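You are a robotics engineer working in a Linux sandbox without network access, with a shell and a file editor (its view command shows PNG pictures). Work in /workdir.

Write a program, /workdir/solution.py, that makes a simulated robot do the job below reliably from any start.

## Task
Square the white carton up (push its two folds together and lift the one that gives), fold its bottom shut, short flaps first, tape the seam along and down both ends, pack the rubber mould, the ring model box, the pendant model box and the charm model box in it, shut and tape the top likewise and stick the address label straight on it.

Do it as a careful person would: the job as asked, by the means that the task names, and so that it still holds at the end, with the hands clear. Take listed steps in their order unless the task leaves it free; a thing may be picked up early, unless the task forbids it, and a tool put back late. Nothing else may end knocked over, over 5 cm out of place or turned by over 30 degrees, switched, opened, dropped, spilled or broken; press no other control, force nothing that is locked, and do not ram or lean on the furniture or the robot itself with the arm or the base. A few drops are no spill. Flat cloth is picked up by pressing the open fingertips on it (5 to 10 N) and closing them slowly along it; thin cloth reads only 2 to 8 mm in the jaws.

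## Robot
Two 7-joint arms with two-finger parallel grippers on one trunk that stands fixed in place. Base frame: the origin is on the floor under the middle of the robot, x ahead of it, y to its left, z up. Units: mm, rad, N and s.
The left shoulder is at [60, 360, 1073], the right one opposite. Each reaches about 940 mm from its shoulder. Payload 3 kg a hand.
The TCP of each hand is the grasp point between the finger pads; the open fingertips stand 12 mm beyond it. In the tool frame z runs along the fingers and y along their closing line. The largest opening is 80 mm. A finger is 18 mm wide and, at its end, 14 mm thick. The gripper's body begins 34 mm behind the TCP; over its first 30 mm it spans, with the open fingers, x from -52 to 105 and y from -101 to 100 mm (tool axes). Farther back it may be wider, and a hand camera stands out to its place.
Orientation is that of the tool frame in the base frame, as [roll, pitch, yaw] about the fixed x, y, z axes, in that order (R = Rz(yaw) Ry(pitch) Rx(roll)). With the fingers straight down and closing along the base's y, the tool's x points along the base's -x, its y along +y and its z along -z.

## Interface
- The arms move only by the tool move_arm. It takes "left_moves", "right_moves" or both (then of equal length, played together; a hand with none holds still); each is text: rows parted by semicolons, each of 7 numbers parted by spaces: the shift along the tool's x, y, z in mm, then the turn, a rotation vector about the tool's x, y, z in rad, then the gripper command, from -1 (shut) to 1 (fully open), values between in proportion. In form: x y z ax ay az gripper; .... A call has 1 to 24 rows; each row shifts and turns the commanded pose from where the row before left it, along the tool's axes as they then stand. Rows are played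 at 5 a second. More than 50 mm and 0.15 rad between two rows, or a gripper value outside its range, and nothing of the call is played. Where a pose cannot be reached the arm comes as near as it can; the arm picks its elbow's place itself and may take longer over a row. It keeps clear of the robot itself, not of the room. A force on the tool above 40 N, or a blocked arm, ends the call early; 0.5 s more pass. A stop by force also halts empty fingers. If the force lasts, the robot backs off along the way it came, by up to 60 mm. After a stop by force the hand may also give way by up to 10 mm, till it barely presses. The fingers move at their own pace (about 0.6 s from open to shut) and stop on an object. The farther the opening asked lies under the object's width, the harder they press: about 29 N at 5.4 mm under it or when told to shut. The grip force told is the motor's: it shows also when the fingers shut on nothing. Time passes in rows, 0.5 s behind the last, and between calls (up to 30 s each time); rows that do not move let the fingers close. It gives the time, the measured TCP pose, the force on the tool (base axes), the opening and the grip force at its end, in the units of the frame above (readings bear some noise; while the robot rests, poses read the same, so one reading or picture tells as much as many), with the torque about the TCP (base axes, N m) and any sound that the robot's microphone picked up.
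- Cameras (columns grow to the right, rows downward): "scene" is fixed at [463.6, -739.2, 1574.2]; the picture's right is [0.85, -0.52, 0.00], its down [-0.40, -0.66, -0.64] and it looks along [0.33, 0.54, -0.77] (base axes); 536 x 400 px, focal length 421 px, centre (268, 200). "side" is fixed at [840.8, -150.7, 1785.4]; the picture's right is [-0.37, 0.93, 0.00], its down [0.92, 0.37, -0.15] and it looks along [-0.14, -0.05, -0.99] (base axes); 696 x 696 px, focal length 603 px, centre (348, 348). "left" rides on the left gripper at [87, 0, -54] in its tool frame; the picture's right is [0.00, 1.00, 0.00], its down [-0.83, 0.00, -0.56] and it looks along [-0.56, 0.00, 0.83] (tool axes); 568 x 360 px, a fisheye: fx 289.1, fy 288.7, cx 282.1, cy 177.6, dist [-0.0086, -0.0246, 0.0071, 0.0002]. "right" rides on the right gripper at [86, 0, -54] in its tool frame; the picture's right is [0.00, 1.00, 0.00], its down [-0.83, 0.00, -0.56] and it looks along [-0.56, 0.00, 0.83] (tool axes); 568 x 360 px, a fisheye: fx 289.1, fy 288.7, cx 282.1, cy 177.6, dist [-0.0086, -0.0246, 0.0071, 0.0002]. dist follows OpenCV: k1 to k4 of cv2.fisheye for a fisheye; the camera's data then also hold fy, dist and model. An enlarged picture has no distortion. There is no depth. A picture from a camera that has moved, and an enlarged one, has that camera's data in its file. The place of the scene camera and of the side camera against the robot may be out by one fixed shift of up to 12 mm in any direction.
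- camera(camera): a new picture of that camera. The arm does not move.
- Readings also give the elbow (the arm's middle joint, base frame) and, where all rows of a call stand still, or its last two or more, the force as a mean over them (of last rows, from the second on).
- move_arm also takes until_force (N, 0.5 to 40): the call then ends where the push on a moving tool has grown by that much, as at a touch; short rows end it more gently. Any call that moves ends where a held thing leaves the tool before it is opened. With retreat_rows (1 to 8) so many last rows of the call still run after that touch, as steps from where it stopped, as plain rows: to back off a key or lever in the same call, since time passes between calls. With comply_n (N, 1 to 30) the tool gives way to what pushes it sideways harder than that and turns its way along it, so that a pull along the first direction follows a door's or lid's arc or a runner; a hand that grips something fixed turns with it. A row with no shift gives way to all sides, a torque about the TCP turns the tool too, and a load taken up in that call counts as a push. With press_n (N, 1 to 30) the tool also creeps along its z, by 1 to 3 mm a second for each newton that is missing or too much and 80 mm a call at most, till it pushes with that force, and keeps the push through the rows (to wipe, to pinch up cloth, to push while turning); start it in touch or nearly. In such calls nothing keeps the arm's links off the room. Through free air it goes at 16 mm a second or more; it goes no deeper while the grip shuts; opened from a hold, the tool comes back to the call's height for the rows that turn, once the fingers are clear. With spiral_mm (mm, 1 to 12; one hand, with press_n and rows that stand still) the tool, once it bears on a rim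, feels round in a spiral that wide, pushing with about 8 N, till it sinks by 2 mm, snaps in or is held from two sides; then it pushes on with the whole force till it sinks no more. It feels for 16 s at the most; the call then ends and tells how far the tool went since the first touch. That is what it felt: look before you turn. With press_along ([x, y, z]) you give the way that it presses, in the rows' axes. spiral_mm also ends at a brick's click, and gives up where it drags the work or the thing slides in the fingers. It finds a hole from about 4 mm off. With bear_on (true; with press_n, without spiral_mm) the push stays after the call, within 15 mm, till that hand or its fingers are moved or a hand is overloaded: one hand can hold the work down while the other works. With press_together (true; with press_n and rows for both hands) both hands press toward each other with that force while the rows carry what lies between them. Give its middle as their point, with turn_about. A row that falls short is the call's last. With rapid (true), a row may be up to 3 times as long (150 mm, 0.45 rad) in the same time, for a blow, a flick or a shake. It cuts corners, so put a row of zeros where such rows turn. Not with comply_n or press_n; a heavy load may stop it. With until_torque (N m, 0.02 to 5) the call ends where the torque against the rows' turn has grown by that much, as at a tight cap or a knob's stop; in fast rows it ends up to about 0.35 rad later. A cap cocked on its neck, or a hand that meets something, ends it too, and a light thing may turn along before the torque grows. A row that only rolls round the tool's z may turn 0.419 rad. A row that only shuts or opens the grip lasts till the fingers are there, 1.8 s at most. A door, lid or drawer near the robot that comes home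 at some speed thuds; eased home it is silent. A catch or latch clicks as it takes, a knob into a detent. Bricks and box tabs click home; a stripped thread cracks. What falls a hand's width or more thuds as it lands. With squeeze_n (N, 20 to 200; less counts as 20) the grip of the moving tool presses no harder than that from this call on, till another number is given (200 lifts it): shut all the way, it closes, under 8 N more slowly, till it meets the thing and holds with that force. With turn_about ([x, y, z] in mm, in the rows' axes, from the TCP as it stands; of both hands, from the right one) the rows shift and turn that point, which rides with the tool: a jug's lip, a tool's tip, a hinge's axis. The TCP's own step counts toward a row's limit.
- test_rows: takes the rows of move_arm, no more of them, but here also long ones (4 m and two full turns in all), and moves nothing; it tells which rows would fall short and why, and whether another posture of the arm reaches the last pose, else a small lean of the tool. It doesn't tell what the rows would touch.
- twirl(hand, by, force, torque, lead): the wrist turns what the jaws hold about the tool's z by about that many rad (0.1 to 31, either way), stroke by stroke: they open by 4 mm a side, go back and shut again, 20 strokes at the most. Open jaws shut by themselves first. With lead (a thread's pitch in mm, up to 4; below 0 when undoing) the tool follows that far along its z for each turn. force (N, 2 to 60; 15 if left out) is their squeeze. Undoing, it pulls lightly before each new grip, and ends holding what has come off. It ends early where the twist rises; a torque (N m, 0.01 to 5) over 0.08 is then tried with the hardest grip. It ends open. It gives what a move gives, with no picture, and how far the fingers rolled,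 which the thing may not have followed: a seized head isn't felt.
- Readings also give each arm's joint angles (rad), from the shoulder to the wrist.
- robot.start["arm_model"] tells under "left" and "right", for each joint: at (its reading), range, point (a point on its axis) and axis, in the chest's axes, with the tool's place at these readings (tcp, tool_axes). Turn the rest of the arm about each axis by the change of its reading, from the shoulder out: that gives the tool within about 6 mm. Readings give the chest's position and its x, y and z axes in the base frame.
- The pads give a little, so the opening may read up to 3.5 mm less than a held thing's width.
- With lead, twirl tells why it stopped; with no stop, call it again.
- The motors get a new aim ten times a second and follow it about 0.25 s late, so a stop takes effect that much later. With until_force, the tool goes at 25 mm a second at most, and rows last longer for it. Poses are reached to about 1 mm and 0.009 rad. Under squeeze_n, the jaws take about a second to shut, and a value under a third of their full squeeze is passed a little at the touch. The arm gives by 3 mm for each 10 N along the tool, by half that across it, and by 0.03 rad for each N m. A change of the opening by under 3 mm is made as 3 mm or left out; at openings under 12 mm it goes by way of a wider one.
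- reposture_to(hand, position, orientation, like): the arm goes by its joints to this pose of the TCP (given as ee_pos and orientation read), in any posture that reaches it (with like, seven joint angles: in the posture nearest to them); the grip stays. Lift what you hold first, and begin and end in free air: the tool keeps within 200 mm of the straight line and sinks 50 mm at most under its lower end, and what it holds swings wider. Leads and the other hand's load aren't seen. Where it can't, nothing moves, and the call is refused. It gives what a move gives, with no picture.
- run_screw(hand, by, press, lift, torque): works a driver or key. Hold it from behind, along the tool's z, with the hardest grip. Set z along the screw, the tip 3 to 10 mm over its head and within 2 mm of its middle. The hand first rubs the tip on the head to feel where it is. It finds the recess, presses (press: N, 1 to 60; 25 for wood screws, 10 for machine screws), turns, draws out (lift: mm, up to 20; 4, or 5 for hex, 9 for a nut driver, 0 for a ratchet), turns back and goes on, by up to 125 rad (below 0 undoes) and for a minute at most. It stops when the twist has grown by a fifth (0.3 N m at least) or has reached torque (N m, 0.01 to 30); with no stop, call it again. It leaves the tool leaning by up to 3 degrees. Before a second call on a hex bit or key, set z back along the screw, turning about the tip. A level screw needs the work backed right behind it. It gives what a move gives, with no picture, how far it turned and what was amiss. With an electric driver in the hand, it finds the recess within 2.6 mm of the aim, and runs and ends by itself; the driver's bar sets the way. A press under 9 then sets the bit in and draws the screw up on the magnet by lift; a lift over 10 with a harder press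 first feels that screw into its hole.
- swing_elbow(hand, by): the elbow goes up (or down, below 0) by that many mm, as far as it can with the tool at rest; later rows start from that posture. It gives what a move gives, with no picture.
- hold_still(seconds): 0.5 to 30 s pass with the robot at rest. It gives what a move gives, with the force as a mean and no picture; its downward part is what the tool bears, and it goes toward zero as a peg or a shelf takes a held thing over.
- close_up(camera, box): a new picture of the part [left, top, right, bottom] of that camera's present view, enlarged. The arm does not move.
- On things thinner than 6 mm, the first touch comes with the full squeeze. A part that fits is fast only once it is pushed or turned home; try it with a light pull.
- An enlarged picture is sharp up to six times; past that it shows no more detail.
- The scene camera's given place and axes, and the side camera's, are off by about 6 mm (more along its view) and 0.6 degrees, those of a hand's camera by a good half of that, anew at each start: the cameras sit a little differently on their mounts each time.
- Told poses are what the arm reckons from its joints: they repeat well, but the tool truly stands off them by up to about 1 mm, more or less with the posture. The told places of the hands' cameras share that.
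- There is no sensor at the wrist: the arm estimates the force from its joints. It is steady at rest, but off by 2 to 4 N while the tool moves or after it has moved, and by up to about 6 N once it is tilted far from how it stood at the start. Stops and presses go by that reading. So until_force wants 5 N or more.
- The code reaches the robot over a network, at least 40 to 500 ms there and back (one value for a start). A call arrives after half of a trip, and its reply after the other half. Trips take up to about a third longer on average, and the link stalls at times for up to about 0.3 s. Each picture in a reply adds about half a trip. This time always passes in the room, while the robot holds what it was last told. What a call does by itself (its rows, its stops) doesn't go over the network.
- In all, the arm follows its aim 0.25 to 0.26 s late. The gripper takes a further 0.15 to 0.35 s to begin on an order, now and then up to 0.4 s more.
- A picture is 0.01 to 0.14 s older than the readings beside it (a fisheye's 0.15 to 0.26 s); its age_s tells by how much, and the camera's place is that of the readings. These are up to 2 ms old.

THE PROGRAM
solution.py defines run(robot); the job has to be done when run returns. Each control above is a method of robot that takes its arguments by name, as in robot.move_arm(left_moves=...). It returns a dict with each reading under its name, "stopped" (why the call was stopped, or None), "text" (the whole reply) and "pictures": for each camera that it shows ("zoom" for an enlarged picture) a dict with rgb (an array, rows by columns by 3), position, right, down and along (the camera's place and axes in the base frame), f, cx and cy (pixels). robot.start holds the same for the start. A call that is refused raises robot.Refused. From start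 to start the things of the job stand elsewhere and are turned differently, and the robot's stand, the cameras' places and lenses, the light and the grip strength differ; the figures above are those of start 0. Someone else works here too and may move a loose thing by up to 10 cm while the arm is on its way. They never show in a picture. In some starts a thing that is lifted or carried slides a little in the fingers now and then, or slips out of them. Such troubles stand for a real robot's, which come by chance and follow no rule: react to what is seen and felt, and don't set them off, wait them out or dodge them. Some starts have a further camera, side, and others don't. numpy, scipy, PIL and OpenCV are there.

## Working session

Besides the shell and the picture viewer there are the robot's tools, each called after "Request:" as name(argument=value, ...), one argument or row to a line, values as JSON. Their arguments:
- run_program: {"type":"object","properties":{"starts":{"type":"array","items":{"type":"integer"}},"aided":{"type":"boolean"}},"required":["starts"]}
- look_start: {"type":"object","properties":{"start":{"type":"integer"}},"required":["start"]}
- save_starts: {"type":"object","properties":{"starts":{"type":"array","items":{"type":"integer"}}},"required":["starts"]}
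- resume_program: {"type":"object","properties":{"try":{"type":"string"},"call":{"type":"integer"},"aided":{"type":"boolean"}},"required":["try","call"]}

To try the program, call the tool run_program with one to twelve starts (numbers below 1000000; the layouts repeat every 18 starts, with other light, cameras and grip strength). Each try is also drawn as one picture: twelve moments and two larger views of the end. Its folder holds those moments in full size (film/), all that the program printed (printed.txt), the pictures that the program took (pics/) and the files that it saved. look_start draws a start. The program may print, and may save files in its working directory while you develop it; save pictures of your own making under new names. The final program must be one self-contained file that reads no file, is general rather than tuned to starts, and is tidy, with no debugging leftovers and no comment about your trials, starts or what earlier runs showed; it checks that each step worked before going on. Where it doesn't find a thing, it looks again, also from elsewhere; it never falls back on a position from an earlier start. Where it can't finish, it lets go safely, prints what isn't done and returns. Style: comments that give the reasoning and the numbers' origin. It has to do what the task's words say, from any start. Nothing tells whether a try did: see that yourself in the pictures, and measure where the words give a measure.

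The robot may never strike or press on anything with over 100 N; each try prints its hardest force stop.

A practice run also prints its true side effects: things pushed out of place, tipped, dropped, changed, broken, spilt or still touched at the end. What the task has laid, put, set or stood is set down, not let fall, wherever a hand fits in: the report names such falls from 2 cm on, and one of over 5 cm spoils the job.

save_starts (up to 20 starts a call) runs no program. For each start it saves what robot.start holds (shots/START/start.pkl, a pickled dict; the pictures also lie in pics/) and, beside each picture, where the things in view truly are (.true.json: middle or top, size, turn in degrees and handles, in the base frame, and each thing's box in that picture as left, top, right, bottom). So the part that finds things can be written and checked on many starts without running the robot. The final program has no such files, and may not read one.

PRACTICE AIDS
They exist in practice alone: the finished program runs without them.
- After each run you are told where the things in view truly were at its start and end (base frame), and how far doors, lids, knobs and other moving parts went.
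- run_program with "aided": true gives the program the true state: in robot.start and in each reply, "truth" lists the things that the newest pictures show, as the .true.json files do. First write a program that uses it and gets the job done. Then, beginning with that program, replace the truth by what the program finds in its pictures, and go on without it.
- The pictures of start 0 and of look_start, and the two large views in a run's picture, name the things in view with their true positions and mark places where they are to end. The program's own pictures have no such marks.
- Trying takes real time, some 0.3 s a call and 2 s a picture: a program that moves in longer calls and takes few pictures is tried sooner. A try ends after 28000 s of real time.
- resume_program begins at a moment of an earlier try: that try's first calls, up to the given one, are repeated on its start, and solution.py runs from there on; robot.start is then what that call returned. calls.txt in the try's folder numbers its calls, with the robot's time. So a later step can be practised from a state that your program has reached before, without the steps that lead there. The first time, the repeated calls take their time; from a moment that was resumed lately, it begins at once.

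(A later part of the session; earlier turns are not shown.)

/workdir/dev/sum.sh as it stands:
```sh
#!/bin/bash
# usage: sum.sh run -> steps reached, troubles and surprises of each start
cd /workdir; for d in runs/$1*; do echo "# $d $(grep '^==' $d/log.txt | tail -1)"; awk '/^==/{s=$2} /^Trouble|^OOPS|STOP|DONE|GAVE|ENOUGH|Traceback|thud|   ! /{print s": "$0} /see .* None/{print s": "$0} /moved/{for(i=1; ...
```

Request:
run_program(
  starts=[22,23,24,25,19,8,9],
  aided=true,
)

```text
start 22: the program ran to its end; ended at 670 s after 383 calls; force stops 0; side effects: none; picture: runs/089_start22/film.png
truly, at the start (base frame, mm): white carton middle [550.0, -173.0, 742.0], turned -27.0 degrees; rubber mould middle [526.0, 73.0, 750.0], turned 163.0 degrees; white carton inside top [531.0, -211.0, 818.0], turned -27.0 degrees; ring model box middle [442.0, 94.0, 758.0], turned -19.0 degrees; pendant model box middle [493.0, 306.0, 755.0], turned -137.0 degrees; charm model box middle [530.0, 208.0, 755.0], turned -31.0 degrees; address label middle [657.0, 210.0, 815.0], turned -115.0 degrees; white carton left bottom flap middle [486.0, -233.0, 748.0], turned to 0.0 degrees (shut 90.0, open 0.0); white carton front bottom flap middle [511.0, -250.0, 742.0], turned to 0.0 degrees (shut 90.0, open 0.0); label feeder middle [681.0, 199.0, 777.0], turned -115.0 degrees; white carton left wall middle [523.0, -160.0, 748.0], turned to 2.0 degrees (shut 90.0, open 0.0); white carton back bottom flap middle [645.0, -318.0, 751.0], turned to 0.0 degrees (shut 90.0, open 0.0); white carton back wall middle [684.0, -240.0, 751.0], turned to 178.0 degrees (shut 90.0, open 0.0); white carton left top flap middle [560.0, -86.0, 748.0], turned to 0.0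 degrees (shut 90.0, open 0.0); white carton front top flap middle [589.0, -96.0, 742.0], turned to 0.0 degrees (shut 90.0, open 0.0); white carton back top flap middle [723.0, -163.0, 751.0], turned to 0.0 degrees (shut 90.0, open 0.0)
truly, at the end (base frame, mm): white carton middle [448.0, -168.0, 864.0], turned -6.0 degrees; rubber mould middle [526.0, 73.0, 750.0], turned 163.0 degrees; white carton inside top [455.0, -92.0, 906.0], turned -6.0 degrees; ring model box middle [442.0, 94.0, 758.0], turned -19.0 degrees; pendant model box middle [493.0, 306.0, 755.0], turned -137.0 degrees; charm model box middle [530.0, 208.0, 755.0], turned -31.0 degrees; address label middle [657.0, 210.0, 815.0], turned -115.0 degrees; label feeder middle [681.0, 199.0, 777.0], turned -115.0 degrees; white carton back bottom flap middle [466.0, -46.0, 935.0], turned to 52.7 degrees (shut 90.0, open 0.0); white carton back wall middle [469.0, -16.0, 864.0], turned to 92.6 degrees (shut 90.0, open 0.0)
truly, parts that move: white carton left bottom flap turns from 90 (shut) to 0 (open) degrees: 0 at the start, 0 to 105 on the way, 88.8 at the end; white carton front bottom flap turns from 90 (shut) to 0 (open) degrees: 0 at the start, -2 to 90.3 on the way, 52.6 at the end; white carton left wall turns from 90 (shut) to 0 (open) degrees: 2 at the start, 2 to 98.3 on the way, 87.4 at the end; white carton back bottom flap turns from 90 (shut) to 0 (open) degrees: 0 at the start, -1.5 to 90.3 on the way, 52.7 at the end; white carton back wall turns from 90 (shut) to 0 (open) degrees: 178 at the start, 81.7 to 178 on the way, 92.6 at the end; white carton left top flap turns from 90 (shut) to 0 (open) degrees: 0 at the start, 0 to 0 on the way, 0 at the end; white carton front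 top flap turns from 90 (shut) to 0 (open) degrees: 0 at the start, 0 to 5.3 on the way, 0.5 at the end; white carton back top flap turns from 90 (shut) to 0 (open) degrees: 0 at the start, -0.2 to 1.8 on the way, 0.4 at the end

start 23: the program ran to its end; ended at 678 s after 397 calls; force stops 0; side effects: none; picture: runs/089_start23/film.png
truly, at the start (base frame, mm): white carton middle [637.0, -157.0, 742.0], turned -125.0 degrees; rubber mould middle [487.0, -33.0, 750.0], turned -2.0 degrees; white carton inside top [603.0, -133.0, 818.0], turned -125.0 degrees; ring model box middle [596.0, 44.0, 758.0], turned -110.0 degrees; pendant model box middle [641.0, 177.0, 755.0], turned 110.0 degrees; charm model box middle [561.0, 283.0, 755.0], turned 29.0 degrees; address label middle [780.0, 71.0, 815.0], turned -82.0 degrees; white carton back bottom flap middle [481.0, -231.0, 751.0], turned to 0.0 degrees (shut 90.0, open 0.0); white carton back wall middle [552.0, -280.0, 751.0], turned to 178.0 degrees (shut 90.0, open 0.0); white carton right bottom flap middle [467.0, -258.0, 744.0], turned to -0.0 degrees (shut 90.0, open 0.0); white carton front bottom flap middle [566.0, -107.0, 742.0], turned to 0.0 degrees (shut 90.0, open 0.0); white carton left bottom flap middle [587.0, -85.0, 748.0], turned to 0.0 degrees (shut 90.0, open 0.0); white carton right wall middle [534.0, -305.0, 744.0], turned to 2.0 degrees (shut 90.0, open 0.0); white carton left wall middle [654.0, -132.0, 748.0], turned to 2.0 degrees (shut 90.0, open 0.0); white carton back top flap middle [623.0, -329.0, 751.0], turned to 0.0 degrees (shut 90.0, open 0.0); white carton right top flap middle [602.0, -352.0, 744.0], turned to -0.0 degrees (shut 90.0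, open 0.0)
truly, at the end (base frame, mm): white carton middle [454.0, -171.0, 864.0], turned -6.0 degrees; rubber mould middle [700.0, 293.0, 750.0], turned -2.0 degrees; white carton inside top [462.0, -95.0, 906.0], turned -6.0 degrees; ring model box middle [801.0, 233.0, 758.0], turned -110.0 degrees; pendant model box middle [641.0, 177.0, 755.0], turned 110.0 degrees; charm model box middle [561.0, 283.0, 755.0], turned 29.0 degrees; address label middle [780.0, 71.0, 815.0], turned -82.0 degrees; white carton back bottom flap middle [470.0, -48.0, 936.0], turned to 51.8 degrees (shut 90.0, open 0.0); white carton back wall middle [473.0, -19.0, 864.0], turned to 91.2 degrees (shut 90.0, open 0.0)
truly, parts that move: white carton back bottom flap turns from 90 (shut) to 0 (open) degrees: 0 at the start, -1.5 to 90.3 on the way, 51.8 at the end; white carton back wall turns from 90 (shut) to 0 (open) degrees: 178 at the start, 79.4 to 178 on the way, 91.2 at the end; white carton right bottom flap turns from 90 (shut) to 0 (open) degrees: -0 at the start, -0 to 107.6 on the way, 88 at the end; white carton front bottom flap turns from 90 (shut) to 0 (open) degrees: 0 at the start, -1.5 to 90.3 on the way, 51.9 at the end; white carton left bottom flap turns from 90 (shut) to 0 (open) degrees: 0 at the start, 0 to 109.1 on the way, 88 at the end; white carton right wall turns from 90 (shut) to 0 (open) degrees: 2 at the start, 2 to 100.6 on the way, 88.8 at the end; white carton left wall turns from 90 (shut) to 0 (open) degrees: 2 at the start, 2 to 100.6 on the way, 88.8 at the end; white carton back top flap turns from 90 (shut) to 0 (open) degrees: 0 at the start, -0.4 to 2 on the way, 0.9 at the end

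start 24: the program ran to its end; ended at 780 s after 409 calls; force stops 0; side effects: none; picture: runs/089_start24/film.png
truly, at the start (base frame, mm): white carton middle [596.0, -206.0, 742.0], turned -80.0 degrees; rubber mould middle [567.0, 229.0, 750.0], turned -8.0 degrees; white carton inside top [554.0, -213.0, 818.0], turned -80.0 degrees; ring model box middle [508.0, 1.0, 758.0], turned -163.0 degrees; pendant model box middle [663.0, 181.0, 755.0], turned -7.0 degrees; charm model box middle [595.0, 5.0, 755.0], turned -22.0 degrees; address label middle [731.0, 45.0, 815.0], turned -99.0 degrees; white carton left bottom flap middle [509.0, -190.0, 748.0], turned to 0.0 degrees (shut 90.0, open 0.0); white carton front bottom flap middle [510.0, -220.0, 742.0], turned to 0.0 degrees (shut 90.0, open 0.0); white carton left wall middle [591.0, -176.0, 748.0], turned to 2.0 degrees (shut 90.0, open 0.0); white carton back bottom flap middle [535.0, -368.0, 751.0], turned to 0.0 degrees (shut 90.0, open 0.0); label feeder middle [757.0, 41.0, 777.0], turned -99.0 degrees; white carton back wall middle [620.0, -353.0, 751.0], turned to 178.0 degrees (shut 90.0, open 0.0); white carton left top flap middle [672.0, -162.0, 748.0], turned to 0.0 degrees (shut 90.0, open 0.0); white carton right bottom flap middle [544.0, -397.0, 744.0], turned to -0.0 degrees (shut 90.0, open 0.0); white carton front top flap middle [681.0, -191.0, 742.0], turned to 0.0 degrees (shut 90.0, open 0.0)
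truly, at the end (base frame, mm): white carton middle [484.0, -160.0, 864.0], turned -14.0 degrees; rubber mould middle [567.0, 229.0, 750.0], turned -8.0 degrees; white carton inside top [502.0, -86.0, 906.0], turned -14.0 degrees; ring model box middle [684.0, 290.0, 758.0], turned -164.0 degrees; pendant model box middle [663.0, 181.0, 755.0], turned -7.0 degrees; charm model box middle [780.0, 211.0, 755.0], turned -67.0 degrees; address label middle [731.0, 45.0, 815.0], turned -99.0 degrees; white carton back bottom flap middle [515.0, -49.0, 912.0], turned to 89.6 degrees (shut 90.0, open 0.0); white carton back wall middle [524.0, -12.0, 864.0], turned to 91.6 degrees (shut 90.0, open 0.0); white carton left bottom flap middle [437.0, -71.0, 908.0], turned to 89.7 degrees (shut 90.0, open 0.0)
truly, parts that move: white carton left bottom flap turns from 90 (shut) to 0 (open) degrees: 0 at the start, 0 to 110.7 on the way, 89.7 at the end; white carton front bottom flap turns from 90 (shut) to 0 (open) degrees: 0 at the start, -1.5 to 90.3 on the way, 89.3 at the end; white carton left wall turns from 90 (shut) to 0 (open) degrees: 2 at the start, 2 to 99.7 on the way, 88.4 at the end; white carton back bottom flap turns from 90 (shut) to 0 (open) degrees: 0 at the start, -1.5 to 90.3 on the way, 89.6 at the end; white carton back wall turns from 90 (shut) to 0 (open) degrees: 178 at the start, 80.3 to 178 on the way, 91.6 at the end; white carton left top flap turns from 90 (shut) to 0 (open) degrees: 0 at the start, 0 to 0 on the way, 0 at the end; white carton right bottom flap turns from 90 (shut) to 0 (open) degrees: -0 at the start, -0 to 106.4 on the way, 89.7 at the end; white carton front top flap turns from 90 (shut) to 0 (open) degrees: 0 at the start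, 0 to 4.2 on the way, 0.4 at the end

start 25: the program ran to its end; ended at 1587 s after 912 calls; force stops 0; side effects: none; picture: runs/089_start25/film.png
truly, at the start (base frame, mm): rubber mould middle [749.0, -81.0, 750.0], turned -107.0 degrees; white carton inside top [710.0, -275.0, 818.0], turned -127.0 degrees; ring model box middle [775.0, 105.0, 758.0], turned -19.0 degrees; pendant model box middle [630.0, -89.0, 755.0], turned 5.0 degrees; charm model box middle [788.0, 15.0, 755.0], turned 92.0 degrees; address label middle [896.0, -77.0, 815.0], turned -109.0 degrees; white carton back bottom flap middle [584.0, -367.0, 751.0], turned to 0.0 degrees (shut 90.0, open 0.0); white carton right bottom flap middle [569.0, -394.0, 744.0], turned to -0.0 degrees (shut 90.0, open 0.0); white carton back wall middle [652.0, -420.0, 751.0], turned to 178.0 degrees (shut 90.0, open 0.0); white carton front bottom flap middle [675.0, -248.0, 742.0], turned to 0.0 degrees (shut 90.0, open 0.0); white carton right wall middle [634.0, -444.0, 744.0], turned to 2.0 degrees (shut 90.0, open 0.0); white carton left bottom flap middle [696.0, -227.0, 748.0], turned to 0.0 degrees (shut 90.0, open 0.0); white carton left wall middle [762.0, -277.0, 748.0], turned to 2.0 degrees (shut 90.0, open 0.0); white carton back top flap middle [721.0, -472.0, 751.0], turned to 0.0 degrees (shut 90.0, open 0.0); white carton right top flap middle [700.0, -494.0, 744.0], turned to -0.0 degrees (shut 90.0, open 0.0); white carton front top flap middle [812.0, -353.0, 742.0], turned to 0.0 degrees (shut 90.0, open 0.0)
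truly, at the end (base frame, mm): white carton middle [638.0, -239.0, 790.0], turned 121.0 degrees; rubber mould middle [743.0, -174.0, 758.0], turned -148.0 degrees; white carton inside top [704.0, -200.0, 748.0], turned 121.0 degrees; ring model box middle [662.0, -218.0, 762.0], turned -60.0 degrees; pendant model box middle [731.0, -180.0, 783.0], turned 32.0 degrees; charm model box middle [663.0, -221.0, 795.0], turned -59.0 degrees; address label middle [734.0, -180.0, 840.0], turned -149.0 degrees
truly, parts that move: white carton back bottom flap turns from 90 (shut) to 0 (open) degrees: 0 at the start, -1.5 to 90.3 on the way, 90 at the end; white carton right bottom flap turns from 90 (shut) to 0 (open) degrees: -0 at the start, -0 to 106.8 on the way, 89.7 at the end; white carton back wall turns from 90 (shut) to 0 (open) degrees: 178 at the start, 80.2 to 178 on the way, 91.1 at the end; white carton front bottom flap turns from 90 (shut) to 0 (open) degrees: 0 at the start, -1.5 to 90.3 on the way, 90 at the end; white carton right wall turns from 90 (shut) to 0 (open) degrees: 2 at the start, 2 to 99.8 on the way, 88.9 at the end; white carton left bottom flap turns from 90 (shut) to 0 (open) degrees: 0 at the start, 0 to 110.1 on the way, 89.7 at the end; white carton left wall turns from 90 (shut) to 0 (open) degrees: 2 at the start, 2 to 99.8 on the way, 88.9 at the end; white carton back top flap turns from 90 (shut) to 0 (open) degrees: 0 at the start, -1.6 to 90.3 on the way, 90 at the end

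start 19: the program ran to its end; ended at 947 s after 589 calls; force stops 0; side effects: none; picture: runs/089_start19/film.png
truly, at the start (base frame, mm): white carton middle [669.0, -246.0, 742.0], turned -101.0 degrees; rubber mould middle [746.0, 132.0, 750.0], turned 62.0 degrees; white carton inside top [628.0, -238.0, 818.0], turned -101.0 degrees; ring model box middle [506.0, -6.0, 758.0], turned -138.0 degrees; pendant model box middle [529.0, 130.0, 755.0], turned 177.0 degrees; charm model box middle [598.0, -23.0, 755.0], turned 115.0 degrees; address label middle [750.0, 8.0, 815.0], turned -99.0 degrees; white carton back bottom flap middle [556.0, -376.0, 751.0], turned to 0.0 degrees (shut 90.0, open 0.0); white carton back wall middle [641.0, -393.0, 751.0], turned to 178.0 degrees (shut 90.0, open 0.0); white carton front bottom flap middle [585.0, -229.0, 742.0], turned to 0.0 degrees (shut 90.0, open 0.0); white carton left bottom flap middle [594.0, -200.0, 748.0], turned to 0.0 degrees (shut 90.0, open 0.0); label feeder middle [776.0, 4.0, 777.0], turned -99.0 degrees; white carton left wall middle [675.0, -216.0, 748.0], turned to 2.0 degrees (shut 90.0, open 0.0); white carton back top flap middle [725.0, -409.0, 751.0], turned to 0.0 degrees (shut 90.0, open 0.0); white carton front top flap middle [754.0, -262.0, 742.0], turned to 0.0 degrees (shut 90.0, open 0.0); white carton left top flap middle [756.0, -232.0, 748.0], turned to 0.0 degrees (shut 90.0, open 0.0)
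truly, at the end (base frame, mm): white carton middle [548.0, -331.0, 790.0], turned 156.0 degrees; rubber mould middle [706.0, 114.0, 773.0], turned 25.0 degrees; ring model box middle [799.0, 231.0, 758.0], turned -139.0 degrees; pendant model box middle [499.0, 270.0, 755.0], turned 133.0 degrees; charm model box middle [599.0, 268.0, 755.0], turned -156.0 degrees; address label middle [750.0, 8.0, 815.0], turned -99.0 degrees; white carton front top flap middle [547.0, -331.0, 876.0], turned to -0.9 degrees (shut 90.0, open 0.0); white carton left top flap middle [675.0, -303.0, 872.0], turned to 0.0 degrees (shut 90.0, open 0.0); red tape gun middle [702.0, -629.0, 769.0], turned 16.0 degrees; white carton left wall middle [675.0, -303.0, 790.0], turned to 88.9 degrees (shut 90.0, open 0.0); white carton right top flap middle [480.0, -217.0, 872.0], turned to -0.0 degrees (shut 90.0, open 0.0); white carton back top flap middle [607.0, -188.0, 876.0], turned to -1.3 degrees (shut 90.0, open 0.0)
truly, parts that move: white carton back bottom flap turns from 90 (shut) to 0 (open) degrees: 0 at the start, -1.5 to 90.3 on the way, 90.2 at the end; white carton back wall turns from 90 (shut) to 0 (open) degrees: 178 at the start, 81 to 178 on the way, 91.1 at the end; white carton front bottom flap turns from 90 (shut) to 0 (open) degrees: 0 at the start, -1.5 to 90.3 on the way, 90.2 at the end; white carton left bottom flap turns from 90 (shut) to 0 (open) degrees: 0 at the start, 0 to 106.8 on the way, 89.9 at the end; white carton left wall turns from 90 (shut) to 0 (open) degrees: 2 at the start, 2 to 99 on the way, 88.9 at the end; white carton back top flap turns from 90 (shut) to 0 (open) degrees: 0 at the start, -1.5 to 1.5 on the way, -1.3 at the end; white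 carton front top flap turns from 90 (shut) to 0 (open) degrees: 0 at the start, -0.9 to 6.3 on the way, -0.9 at the end; white carton left top flap turns from 90 (shut) to 0 (open) degrees: 0 at the start, 0 to 0 on the way, 0 at the end

start 8: the program ran to its end; ended at 1010 s after 512 calls; force stops 0; side effects: none; picture: runs/089_start8/film.png
truly, at the start (base frame, mm): white carton middle [574.0, -265.0, 742.0], turned -105.0 degrees; rubber mould middle [511.0, -22.0, 750.0], turned -22.0 degrees; white carton inside top [533.0, -254.0, 818.0], turned -105.0 degrees; ring model box middle [541.0, 145.0, 758.0], turned -176.0 degrees; pendant model box middle [446.0, 103.0, 755.0], turned -177.0 degrees; charm model box middle [692.0, 109.0, 755.0], turned 31.0 degrees; address label middle [702.0, -20.0, 815.0], turned -111.0 degrees; white carton back wall middle [534.0, -410.0, 751.0], turned to 178.0 degrees (shut 90.0, open 0.0); white carton back bottom flap middle [451.0, -387.0, 751.0], turned to 0.0 degrees (shut 90.0, open 0.0); white carton back top flap middle [618.0, -432.0, 751.0], turned to 0.0 degrees (shut 90.0, open 0.0); white carton front bottom flap middle [490.0, -243.0, 742.0], turned to 0.0 degrees (shut 90.0, open 0.0); white carton left wall middle [581.0, -236.0, 748.0], turned to 2.0 degrees (shut 90.0, open 0.0); white carton left bottom flap middle [502.0, -214.0, 748.0], turned to 0.0 degrees (shut 90.0, open 0.0); white carton front top flap middle [657.0, -288.0, 742.0], turned to 0.0 degrees (shut 90.0, open 0.0); white carton left top flap middle [661.0, -258.0, 748.0], turned to 0.0 degrees (shut 90.0, open 0.0); label feeder middle [726.0, -29.0, 777.0], turned -111.0 degrees
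truly, at the end (base frame, mm): white carton middle [774.0, -627.0, 849.0], turned 100.0 degrees; rubber mould middle [780.0, 189.0, 750.0], turned -22.0 degrees; white carton inside top [719.0, -559.0, 848.0], turned 100.0 degrees; ring model box middle [660.0, 211.0, 758.0], turned -177.0 degrees; pendant model box middle [800.0, 91.0, 755.0], turned -88.0 degrees; charm model box middle [692.0, 111.0, 755.0], turned 30.0 degrees; address label middle [702.0, -20.0, 815.0], turned -111.0 degrees; white carton right bottom flap middle [713.0, -558.0, 917.0], turned to 83.6 degrees (shut 90.0, open 0.0); white carton right wall middle [760.0, -549.0, 955.0], turned to 89.1 degrees (shut 90.0, open 0.0); white carton front bottom flap middle [692.0, -621.0, 848.0], turned to 32.4 degrees (shut 90.0, open 0.0); white carton back bottom flap middle [666.0, -502.0, 849.0], turned to 18.6 degrees (shut 90.0, open 0.0); covering rubber slab middle [625.0, 500.0, 745.0], turned -90.0 degrees; covering rubber slab middle [730.0, 500.0, 745.0], turned -90.0 degrees
truly, parts that move: white carton back wall turns from 90 (shut) to 0 (open) degrees: 178 at the start, 83 to 178 on the way, 90.9 at the end; white carton back bottom flap turns from 90 (shut) to 0 (open) degrees: 0 at the start, -1.5 to 90.3 on the way, 18.6 at the end; white carton back top flap turns from 90 (shut) to 0 (open) degrees: 0 at the start, -1.1 to 4.9 on the way, -1.1 at the end; white carton front bottom flap turns from 90 (shut) to 0 (open) degrees: 0 at the start, -5.5 to 90 on the way, 32.4 at the end; white carton left wall turns from 90 (shut) to 0 (open) degrees: 2 at the start, 2 to 97 on the way, 89.1 at the end; white carton left bottom flap turns from 90 (shut) to 0 (open) degrees: 0 at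 the start, 0 to 167.6 on the way, 167.6 at the end; white carton front top flap turns from 90 (shut) to 0 (open) degrees: 0 at the start, -1.2 to 8.4 on the way, 2.8 at the end; white carton left top flap turns from 90 (shut) to 0 (open) degrees: 0 at the start, -0.1 to 2.4 on the way, 0.6 at the end

start 9: the program ran to its end; ended at 418 s after 227 calls; force stops 0; side effects: none; picture: runs/089_start9/film.png
truly, at the start (base frame, mm): white carton middle [493.0, -248.0, 742.0], turned -88.0 degrees; rubber mould middle [432.0, -77.0, 750.0], turned 109.0 degrees; white carton inside top [451.0, -249.0, 818.0], turned -88.0 degrees; ring model box middle [503.0, 37.0, 758.0], turned -71.0 degrees; pendant model box middle [442.0, 172.0, 755.0], turned -127.0 degrees; charm model box middle [628.0, 43.0, 755.0], turned -95.0 degrees; address label middle [681.0, -118.0, 815.0], turned -117.0 degrees; white carton back top flap middle [584.0, -395.0, 751.0], turned to 0.0 degrees (shut 90.0, open 0.0); white carton right top flap middle [581.0, -425.0, 744.0], turned to -0.0 degrees (shut 90.0, open 0.0); white carton back wall middle [497.0, -398.0, 751.0], turned to 178.0 degrees (shut 90.0, open 0.0); white carton front top flap middle [579.0, -245.0, 742.0], turned to 0.0 degrees (shut 90.0, open 0.0); white carton right wall middle [498.0, -428.0, 744.0], turned to 2.0 degrees (shut 90.0, open 0.0); white carton left top flap middle [574.0, -215.0, 748.0], turned to 0.0 degrees (shut 90.0, open 0.0); white carton left wall middle [492.0, -218.0, 748.0], turned to 2.0 degrees (shut 90.0, open 0.0); white carton back bottom flap middle [411.0, -401.0, 751.0], turned to 0.0 degrees (shut 90.0, open 0.0); white carton right bottom flap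 middle [416.0, -431.0, 744.0], turned to -0.0 degrees (shut 90.0, open 0.0)
truly, at the end (base frame, mm): white carton middle [455.0, -27.0, 742.0], turned -102.0 degrees; rubber mould middle [600.0, 190.0, 750.0], turned 108.0 degrees; white carton inside top [414.0, -18.0, 818.0], turned -102.0 degrees; ring model box middle [722.0, 192.0, 758.0], turned -73.0 degrees; pendant model box middle [442.0, 172.0, 755.0], turned -127.0 degrees; charm model box middle [681.0, 70.0, 755.0], turned -95.0 degrees; address label middle [681.0, -118.0, 815.0], turned -117.0 degrees; white carton left wall middle [462.0, 3.0, 748.0], turned to 2.0 degrees (shut 90.0, open 0.0); white carton right wall middle [417.0, -203.0, 744.0], turned to 2.0 degrees (shut 90.0, open 0.0); white carton left top flap middle [542.0, -15.0, 748.0], turned to 0.0 degrees (shut 90.0, open 0.0); white carton back wall middle [423.0, -173.0, 751.0], turned to 178.0 degrees (shut 90.0, open 0.0); white carton right top flap middle [497.0, -220.0, 744.0], turned to 0.0 degrees (shut 90.0, open 0.0); white carton right bottom flap middle [336.0, -185.0, 744.0], turned to -0.0 degrees (shut 90.0, open 0.0); white carton left bottom flap middle [381.0, 20.0, 748.0], turned to 0.0 degrees (shut 90.0, open 0.0); white carton back top flap middle [508.0, -191.0, 751.0], turned to 0.4 degrees (shut 90.0, open 0.0); white carton front top flap middle [540.0, -45.0, 742.0], turned to 0.0 degrees (shut 90.0, open 0.0)
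truly, parts that move: white carton back top flap turns from 90 (shut) to 0 (open) degrees: 0 at the start, 0 to 0.4 on the way, 0.4 at the end; white carton right top flap turns from 90 (shut) to 0 (open) degrees: -0 at the start, -0 to -0 on the way, 0 at the end; white carton back wall turns from 90 (shut) to 0 (open) degrees: 178 at the start, 178 to 178 on the way, 178 at the end; white carton front top flap turns from 90 (shut) to 0 (open) degrees: 0 at the start, 0 to 0 on the way, 0 at the end; white carton right wall turns from 90 (shut) to 0 (open) degrees: 2 at the start, 2 to 2 on the way, 2 at the end; white carton left top flap turns from 90 (shut) to 0 (open) degrees: 0 at the start, 0 to 0 on the way, 0 at the end; white carton left wall turns from 90 (shut) to 0 (open) degrees: 2 at the start, 2 to 2 on the way, 2 at the end; white carton back bottom flap turns from 90 (shut) to 0 (open) degrees: 0 at the start, 0 to 0 on the way, 0 at the end
```

```bash
cd /workdir && HEAD=12 CUT=140 dev/sum.sh 089
```

```text
# runs/089_start19 == 6 pack the rubber mould #433 t=753
3:   see feeder #205 None  q58/5 
6:    STOP stopped in row 6 (left hand): the held thing left the tool; the commanded pose is now the measured one
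6: Trouble: stopped in row 6 (left hand): the held thing left the tool; the commanded pose is now the measured one
6: OOPS #480 Trouble <lambda>/pack/set_aside/pick/shift/go/move
6:   see rubber #496 None  q43/9 true [706.0, 114.0, 773.0] 25.0
6:   see rubber #514 None  q39/9 true [706.0, 114.0, 773.0] 25.0
6:   see rubber #533 None  q37/9 true [706.0, 114.0, 773.0] 25.0
6: Trouble: the rubber mould was not found
6: OOPS #533 Trouble review/find
6:   see rubber #550 None  q34/9 true [706.0, 114.0, 773.0] 25.0
6:   see rubber #568 None  q38/9 true [706.0, 114.0, 773.0] 25.0
6:   see rubber #587 None  q40/9 true [706.0, 114.0, 773.0] 25.0
# runs/089_start22 == 4 tape the bottom #237 t=425
4: Trouble: the left hand found nothing to bear on
4: OOPS #284 Trouble tape/draw_tape/bear
4:   see gun #301 [ 542.7 -562.1  739.9] -5.5 moved 18.9 0.1 q94/1 
4:   see carton #305 None  q37/25 sk88.6 [89. 34. 84. 45.] TRUE [458.5 -92.  864. ] y-6.0 sk[87.4] Kb53 fb53 lb89 rb89 
4:   see carton #320 None  q28/25 sk88.6 [89. 34. 84. 45.] TRUE None y-6.0 sk[87.4] fb53 rb89 
4:   see carton #338 None  q33/25 sk88.6 [89. 34. 84. 45.] TRUE None y-6.0 sk[]  
4: Trouble: the carton was not found
4: OOPS #338 Trouble review/find
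4:   see carton #343 None  q34/25 sk88.6 [89. 34. 84. 45.] TRUE [458.5 -92.  864. ] y-6.0 sk[87.4] Kb53 fb53 lb89 rb89 
4:   see carton #362 None  q38/25 sk88.6 [89. 34. 84. 45.] TRUE None y-6.0 sk[]  
4:   see carton #381 None  q30/25 sk88.6 [89. 34. 84. 45.] TRUE [458.5 -92.  864. ] y-6.0 sk[] Kb53 
4: Trouble: the carton was not found
# runs/089_start23 == 4 tape the bottom #253 t=451
4: Trouble: the left hand found nothing to bear on
4: OOPS #294 Trouble tape/draw_tape/bear
4:   see carton #315 None  q41/25 sk88.7 [87. 34. 81. 45.] TRUE [463.5 -94.8 864. ] y-6.0 sk[88.8] Kb52 fb52 lb88 rb88 
4:   see carton #331 None  q37/25 sk88.7 [87. 34. 81. 45.] TRUE None y-6.0 sk[88.8] fb52 rb88 
4:   see carton #350 None  q38/25 sk88.7 [87. 34. 81. 45.] TRUE None y-6.0 sk[]  
4: Trouble: the carton was not found
4: OOPS #350 Trouble review/find
4:   see carton #356 None  q32/25 sk88.7 [87. 34. 81. 45.] TRUE [463.5 -94.8 864. ] y-6.0 sk[88.8] Kb52 fb52 lb88 rb88 
4:   see carton #375 None  q43/25 sk88.7 [87. 34. 81. 45.] TRUE None y-6.0 sk[]  
4:   see carton #395 None  q36/25 sk88.7 [87. 34. 81. 45.] TRUE [463.5 -95.  864. ] y-6.0 sk[] Kb52 
4: Trouble: the carton was not found
4: OOPS #395 Trouble review/find
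# runs/089_start24 == 4 tape the bottom #267 t=521
4: Trouble: the left hand found nothing to bear on
4: OOPS #308 Trouble tape/draw_tape/bear
4:   see carton #329 None  q44/25 sk88.7 [87. 36. 85. 45.] TRUE [504. -86. 864.] y-14.0 sk[88.4] Kb90 fb89 lb90 rb90 
4:   see carton #345 None  q36/25 sk88.7 [87. 36. 85. 45.] TRUE None y-14.0 sk[88.4] fb89 rb90 
4:   see carton #363 None  q49/25 sk88.7 [87. 36. 85. 45.] TRUE None y-14.0 sk[]  
4: Trouble: the carton was not found
4: OOPS #363 Trouble review/find
4:   see carton #369 None  q43/25 sk88.7 [87. 36. 85. 45.] TRUE [504. -86. 864.] y-14.0 sk[88.4] Kb90 fb89 lb90 rb90 
4:   see carton #388 None  q47/25 sk88.7 [87. 36. 85. 45.] TRUE None y-14.0 sk[]  
4:   see carton #407 None  q46/25 sk88.7 [87. 36. 85. 45.] TRUE [504. -86. 864.] y-14.0 sk[] Kb90 lb90 
4: Trouble: the carton was not found
4: OOPS #407 Trouble review/find
# runs/089_start25 == 12 stick the label on #804 t=1420
3:   see carton #255 [ 630.4 -215.   863.3] -20.3 moved 74.4 0.3 q94/3 sk87.2 [87. 14. 70.  0.] TRUE [ 631.  -216.5  864. ] y-20.0 sk[87.4] 
3: Trouble: the carton is not as expected
3: OOPS #255 Trouble fold/stand_by_flaps/confirm/check
12: DONE #912 t=1587
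# runs/089_start8 == 4 tape the bottom #328 t=659
1:   see ring #75 [599.8 183.4 746.9] 9.7 moved 70.3 5.0 q87/2 true [601.0, 183.0, 758.0] -171.0
3:   see feeder #219 None  q56/5 
4: Trouble: the left hand found nothing to bear on
4: OOPS #412 Trouble tape/draw_tape/bear
4:   see carton #433 None  q32/25 sk89.2 [90. 47. 84. 53.] TRUE None y100.0 sk[89.1]  
4:   see carton #449 None  q29/25 sk89.2 [90. 47. 84. 53.] TRUE [ 760.5 -551.   848.5] y100.0 sk[89.1] Kb19 Kt-1 fb32 ft3 rb84 rt1 
4:   see carton #467 None  q37/25 sk89.2 [90. 47. 84. 53.] TRUE None y100.0 sk[89.1] Kb19 fb32 rb84 
4: Trouble: the carton was not found
4: OOPS #467 Trouble review/find
4:   see carton #473 None  q32/25 sk89.2 [90. 47. 84. 53.] TRUE None y100.0 sk[89.1]  
4:   see carton #492 None  q37/25 sk89.2 [90. 47. 84. 53.] TRUE [ 760.5 -551.   848.5] y100.0 sk[89.1] Kb19 Kt-1 fb32 ft3 rb84 rt1 
4:   see carton #510 None  q41/25 sk89.2 [90. 47. 84. 53.] TRUE None y100.0 sk[89.1] Kb19 fb32 rb84 
# runs/089_start9 == 1 square the carton up #42 t=73
1:   see charm #107 [634.2  43.6 747.5] -86.5 moved 5.2 8.2 q88/1 true [635.0, 45.0, 755.0] -86.0
1: Trouble: the left hand did not feel what it went for
1: OOPS #150 Trouble erect/square/touch
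1: Trouble: the left hand did not feel what it went for
1: OOPS #186 Trouble erect/square/touch
1: Trouble: the left hand did not feel what it went for
1: OOPS #225 Trouble erect/square/touch
1: ENOUGH
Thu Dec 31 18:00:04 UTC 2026
```

```bash
cd /workdir && for s in 23 24; do echo "# $s"; awk '/^== 4/{f=1} f' runs/089_start$s/log.txt | grep -v hop | cut -c1-110 | sed 's/  */ /g' | head -$((s==23?10:28)); done
```

```text
# 23
== 4 tape the bottom #253 t=451
 see gun #261 [ 569.7 -512.6 739.8] -2.1 moved 0.9 0.1 q94/1 
picked t=471 r p[ 613.6 -513.9 894.4] F[ 0.6 -0.9 -3.9] o22.1
 INHAND gun [ 0. 1. -1.]
 INHAND gun [ 0. 0. -1.]
 see carton #274 [ 594.4 -118.7 863.8] -9.4 moved 0.3 0.1 q94/1 sk88.7 [87. 34. 81. 45.] TRUE [ 594. -117.5
hold t=491 l p[ 532. -109.4 927.6] F[ 0.7 0.9 14. ] o68.0
draw aim [130. -0. -55.] dev [-2.4 0.3 1. ] sw 21 F [-1.6 0.9 -1.4] o22.1 L [ 1. -0. 13.]
 heard rip
start aim [103. 0. -8.] dev [ 3.6 0.3 -1.5] sw 19 F [ 3.2 1.9 -3.9] o23.5 L [-1. 1. 14.]
# 24
== 4 tape the bottom #267 t=521
 see gun #274 [ 619.5 -667.7 740. ] 33.1 moved 1.0 0.2 q94/1 
picked t=543 r p[ 656.7 -642.9 895. ] F[ 0.1 -1.5 -1.1] o22.0
 INHAND gun [ 0. 0. -1.]
 INHAND gun [ 0. 1. -1.]
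 see carton #288 [ 624.3 -123. 864. ] -17.1 moved 0.5 0.0 q93/1 sk88.7 [87. 36. 85. 45.] TRUE [ 625. -122.
hold t=566 l p[ 565. -106.3 928.2] F[ 0.4 2.1 13.6] o68.0
draw aim [131. -0. -55.] dev [-1.9 0.7 0.1] sw 20 F [-2.3 -1. -1.7] o22.0 L [ 0. 2. 13.]
 heard rip, rip
start aim [103. 0. -8.] dev [ 4.3 -1.5 -0.6] sw 19 F [ 4.3 -2. 0.9] o23.6 L [-0. 2. 13.]
 heard rip
draw aim [90. 0. 9.] dev [ 7. -0.6 6.4] sw 19 F [11.9 -0.3 14.7] o23.8 L [-1. 2. 12.]
 press aim [91. 0. 11.] dev [ 6.1 -1. 4.7] sw 19 F [10.1 -1.8 9.4] o23.8 L [-1. 2. 12.]
draw aim [40. 0. 11.] dev [9.8 1.1 7.3] sw 13 F [ 7.2 -3.6 18.7] o30.0 L [-1. 2. 12.]
slid t=582 l p[ 636.4 -130.3 927.8] F[-11.7 4.1 14.8] o69.8 | r p[ 816.2 -179.8 1103.2] F[ 2.5 -2.4 9.5] 
draw aim [-100. 0. 11.] dev [-0.2 -0.4 1.7] sw -15 F [-0. -1.9 0.2] o22.0 L [0. 0. 1.]
Trouble: the left hand found nothing to bear on
OOPS #308 Trouble tape/draw_tape/bear
fail t=603 l p[699.7 -82.5 906.8] F[0.9 0.2 0.3] o70.0 | r p[ 590.7 -110. 1112.5] F[-1.2 -2.1 -0.6] o22.0
 T v01_fail carton [484, -161, 864] y-14.0 t90 Kbf=90 fbf=89 rbf=90 rw=88.4
 heard snap
 see gun #325 [ 622. -668.2 740. ] 33.5 moved 2.5 0.3 q92/1 
 see carton #329 None q44/25 sk88.7 [87. 36. 85. 45.] TRUE [504. -86. 864.] y-14.0 sk[88.4] Kb90 fb89 lb90 r
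 see carton #345 None q36/25 sk88.7 [87. 36. 85. 45.] TRUE None y-14.0 sk[88.4] fb89 rb90 
 see carton #363 None q49/25 sk88.7 [87. 36. 85. 45.] TRUE None y-14.0 sk[] 
Trouble: the carton was not found
OOPS #363 Trouble review/find
fail t=695 l p[ 602.7 371. 1142.9] F[0.9 0.5 0. ] o70.0 | r p[ 420.4 -620. 1180. ] F[ 0.3 -0.7 3.3] o79.8
```

```bash
cd /workdir && for s in 22 23 8 25 19; do echo "# $s"; awk '/^== 4/{f=1} /^== 5/{f=0} /^== 11/{f=1} /^== 12/{f=0} f' runs/089_start$s/log.txt | grep -E "^(start|draw|  press|slid|bear|   heard)" | cut -c1-100 | sed 's/  */ /g; s/\. / /g; s/ -\?0 / /; s/aim//; s/\[ /[/g' | awk '/heard/{printf "%s", $0; next} {printf "\n%s", $0}' | head -$((s==25?30:s==19?13:8)); echo; done
```

```text
# 22

draw  [131 -55.] dev [-2.6 -0.2 1 ] sw 21 F [1.2 7 -2.8] o22.1 L [3 1 11.]
start  [103 -8.] dev [2.2 -1.6 0.1] sw 19 F [3.8 5.4 -6 ] o23.9 L [3 2 11.]
start  [100 -8.] dev [2.6 -1.8 0 ] sw 19 F [5.3 4.1 -7.2] o24.4 L [2 2 11.] heard rip
start  [97 -8.] dev [2 -1.2 -0.8] sw 19 F [4.6 5.6 -6 ] o24.8 L [2 2 11.] heard rip
draw  [90 9.] dev [2.2 -1.5 0.1] sw 19 F [4.8 6 -4.3] o25.6 L [3 1 11.]
 press  [89 5.] dev [2.6 -2.3 0.4] sw 19 F [7.4 6.6 -3.6] o25.6 L [2 1 11.] heard rip
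 press  [87 1.] dev [2.7 -1.5 0.7] sw 19 F [7.2 5.9 -3.5] o25.8 L [3 1 11.]

# 23

draw  [130 -55.] dev [-2.4 0.3 1 ] sw 21 F [-1.6 0.9 -1.4] o22.1 L [1 -0 13.] heard rip
start  [103 -8.] dev [3.6 0.3 -1.5] sw 19 F [3.2 1.9 -3.9] o23.5 L [-1 1 14.] heard rip
draw  [90 9.] dev [6.1 0.1 6 ] sw 19 F [11.2 3.1 12.7] o23.8 L [-1 -1 13.]
 press  [91 10.] dev [5.1 0.2 4.8] sw 19 F [9.1 2.6 7.8] o23.8 L [-2 -1 14.] heard rip
draw  [40 10.] dev [6.8 -0.3 -1.6] sw 13 F [6.5 0.9 -2.4] o31.6 L [-2 -0 13.]
slid t=506 l p[607.6 -123.4 927.6] F[-9.4 1.3 15.3] o68.6 | r p[792.2 -148.8 1098.5] F[2.8  heard rip
draw  [-100 10.] dev [-0.8 -1.3 -0.4] sw -15 F [0.2 0.2 -1.7] o22.1 L [-1 -0 1.]
# 8

draw  [130 -55.] dev [-1.1 1.4 0.5] sw 20 F [-0.4 -0.8 -2.9] o22.0 L [-1 -0 6.] heard rip
start  [102 -8.] dev [6.3 -0.4 -2.2] sw 18 F [7.3 -1.1 -1.9] o23.2 L [-5 1 7.]
draw  [90 9.] dev [6.7 1.5 1.1] sw 18 F [10.6 -0 2 ] o24.0 L [-5 0 5.]
 press  [89 6.] dev [7.6 0.9 4.3] sw 18 F [12.6 -0.1 9.7] o24.0 L [-5 1 6.]
draw  [39 -1 6.] dev [10.8 3.7 6.7] sw 12 F [10.7 0.3 21 ] o30.0 L [-4 1 6.]
slid t=815 l p[643.2 -196.1 931.6] F[-6.6 2.6 7.5] o70.0 | r p[821.8 -232.9 1100.5] F[2.5 -1  heard snap
draw  [-99 -1 6.] dev [-1.6 0.4 1.1] sw -15 F [0.3 -2.4 -3.1] o22.0 L [-1 3 -3.]
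# 25

draw  [130 -55.] dev [-3.2 0.3 -0.4] sw 21 F [-1.6 -1.2 -7 ] o22.0 L [-0 -1 13.] heard rip
start  [102 -8.] dev [4 -2 -2.5] sw 19 F [5.8 0.1 -6.3] o23.3 L [-4 0 12.] heard rip, rip
draw  [90 9.] dev [-5.7 -0.3 3.8] sw 21 F [1 0.6 1 ] o22.0 L [-1 -1 11.] heard rip
draw  [40 9.] dev [-5.3 -0.8 3.2] sw 16 F [0.1 -2.3 -0.8] o22.0 L [-1 -1 10.]
slid t=647 l p[629.9 -148.9 927 ] F[-4.1 2.4 13.1] o69.8 | r p[801.7 -206.6 1095 ] F[-1.6 -1.2 heard rip, rip, rip heard rip, rip
draw  [-100 9.] dev [-3.5 -1.5 2.6] sw -14 F [-1 -1.3 -1.5] o22.0 L [-1 -0 -2.]
draw  [-121 -10.] dev [-2.5 -0.7 1.6] sw -69 F [0.1 -0.6 -6.6] o22.0 L [-3 -2 11.] heard rip
bear  [-112 -10.] dev [-7.1 0.4 -1.8] sw -68 F [-4.2 -1.7 -6.9] o22.1 L [3 -2 11.] heard rip
draw  [-110 -58.] dev [-7.1 -0.5 -0.3] sw -69 F [-4.7 -1.5 -6.3] o22.1 L [4 -2 11.]
draw  [-112 -58.] dev [-2.8 -0.1 2.3] sw -45 F [-0.6 -1.6 -7.7] o22.3 L [3 -2 10.] heard snap
draw  [-112 -58.] dev [-4.4 1.1 1.7] sw -40 F [-0.5 -0.1 -6.3] o22.2 L [3 0 10.]
draw  [-136 70.] dev [-1 -0.9 2.1] sw -20 F [0.1 -1.7 -7.5] o22.1 L [2 -1 10.]
draw  [131 -55.] dev [-2.4 1.8 1.9] sw 20 F [-0.4 -1.2 -5.2] o22.0 L [-0 -1 12.] heard rip, snap, rip
start  [102 -8.] dev [5.1 -0.4 -0.1] sw 19 F [5.3 0.3 -7.3] o23.1 L [-1 0 12.] heard rip
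draw  [90 9.] dev [-2.1 0.9 2.2] sw 20 F [0.7 -0.1 -4.8] o22.0 L [-0 -0 11.] heard rip
 press  [89 7.] dev [-4.3 0.9 4.1] sw 21 F [0.6 -0.1 -1 ] o22.0 L [-0 -1 11.] heard rip
draw  [39 -1 7.] dev [-3.3 0.9 3.6] sw 16 F [0.5 -1.1 -0.7] o22.0 L [-0 -1 11.]
slid t=1351 l p[637.2 -183.4 853.1] F[-4.9 1.4 12.8] o69.4 | r p[809.9 -238.9 1020.6] F[-1.8 -0. heard rip, rip, rip heard rip, rip
draw  [-99 -1 7.] dev [-1.2 0.1 3.1] sw -15 F [0.9 -1 -2.2] o22.0 L [-1 -0.]
draw  [-119 -1 -11.] dev [-1.5 -0.1 1.3] sw -70 F [0.5 -1.5 -5.3] o22.0 L [-2 -2 11.] heard rip
bear  [-114 -1 -11.] dev [-5.1 1.3 -1.4] sw -69 F [-6.1 -1 -5.7] o22.1 L [1 -2 11.] heard rip, snap, rip
draw  [-112 -1 -59.] dev [-6.3 1.8 -1 ] sw -69 F [-5.9 -1.3 -5.1] o22.1 L [1 -2 11.]
draw  [-115 -1 -60.] dev [-1.2 1.7 1.7] sw -45 F [-2.3 -1 -6.1] o22.3 L [1 -1 11.] heard snap
draw  [-115 -1 -60.] dev [-2.8 0.4 2 ] sw -41 F [-2.6 -3.5 -7.9] o22.2 L [1 -2 10.]
draw  [-140 -1 68.] dev [-0.6 0.8 1.6] sw -20 F [-0.2 -0.2 -6.3] o22.1 L [2 -2 10.]
# 19

draw  [131 -55.] dev [-1.4 2 -0.2] sw 20 F [6.8 1.8 -3 ] o22.0 L [-0 2 13.] heard rip, rip
start  [103 -8.] dev [8 -0.3 -3.2] sw 18 F [14.4 2.4 -4.6] o22.4 L [-4 2 14.]
draw  [90 9.] dev [-1.4 1.1 0.9] sw 20 F [6.2 1.2 -3.5] o22.0 L [-1 2 12.]
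 press  [89 6.] dev [-2.8 1.4 1.7] sw 21 F [6.3 1.8 -2.2] o22.0 L [-1 2 12.] heard rip
 press  [88 3.] dev [-3.6 1.2 4 ] sw 21 F [7.4 2.3 3.4] o22.0 L [-1 1 12.] heard rip
draw  [38 -2 3.] dev [-5.2 1.2 4.4] sw 17 F [8 2.1 5.4] o22.0 L [-1 1 12.]
slid t=584 l p[632.9 -168 927.6] F[-5.5 2.3 12.7] o69.2 | r p[800.7 -232.3 1089 ] F[7 -1.8 heard rip, rip, rip heard rip, rip
draw  [-98 -2 3.] dev [-0.1 1.1 4.5] sw -15 F [8.5 1.2 9.7] o22.0 L [-1 -1 -2.] heard rip
draw  [-116 -2 -12.] dev [-1.7 1.2 ] sw -70 F [7.6 2.3 -4.1] o22.0 L [0 -2 14.]
bear  [-112 -2 -12.] dev [-5.5 1.3 -2.6] sw -69 F [1.3 3.3 -3.1] o22.0 L [2 -2 12.] heard rip
draw  [-110 -2 -60.] dev [-6 1.1 -2.4] sw -69 F [3 2.3 -4.9] o22.0 L [2 -1 13.]
draw  [-114 -2 -62.] dev [-2.3 0.9 1.5] sw -45 F [5.2 1 -3.3] o22.0 L [3 -2 13.] heard snap
```

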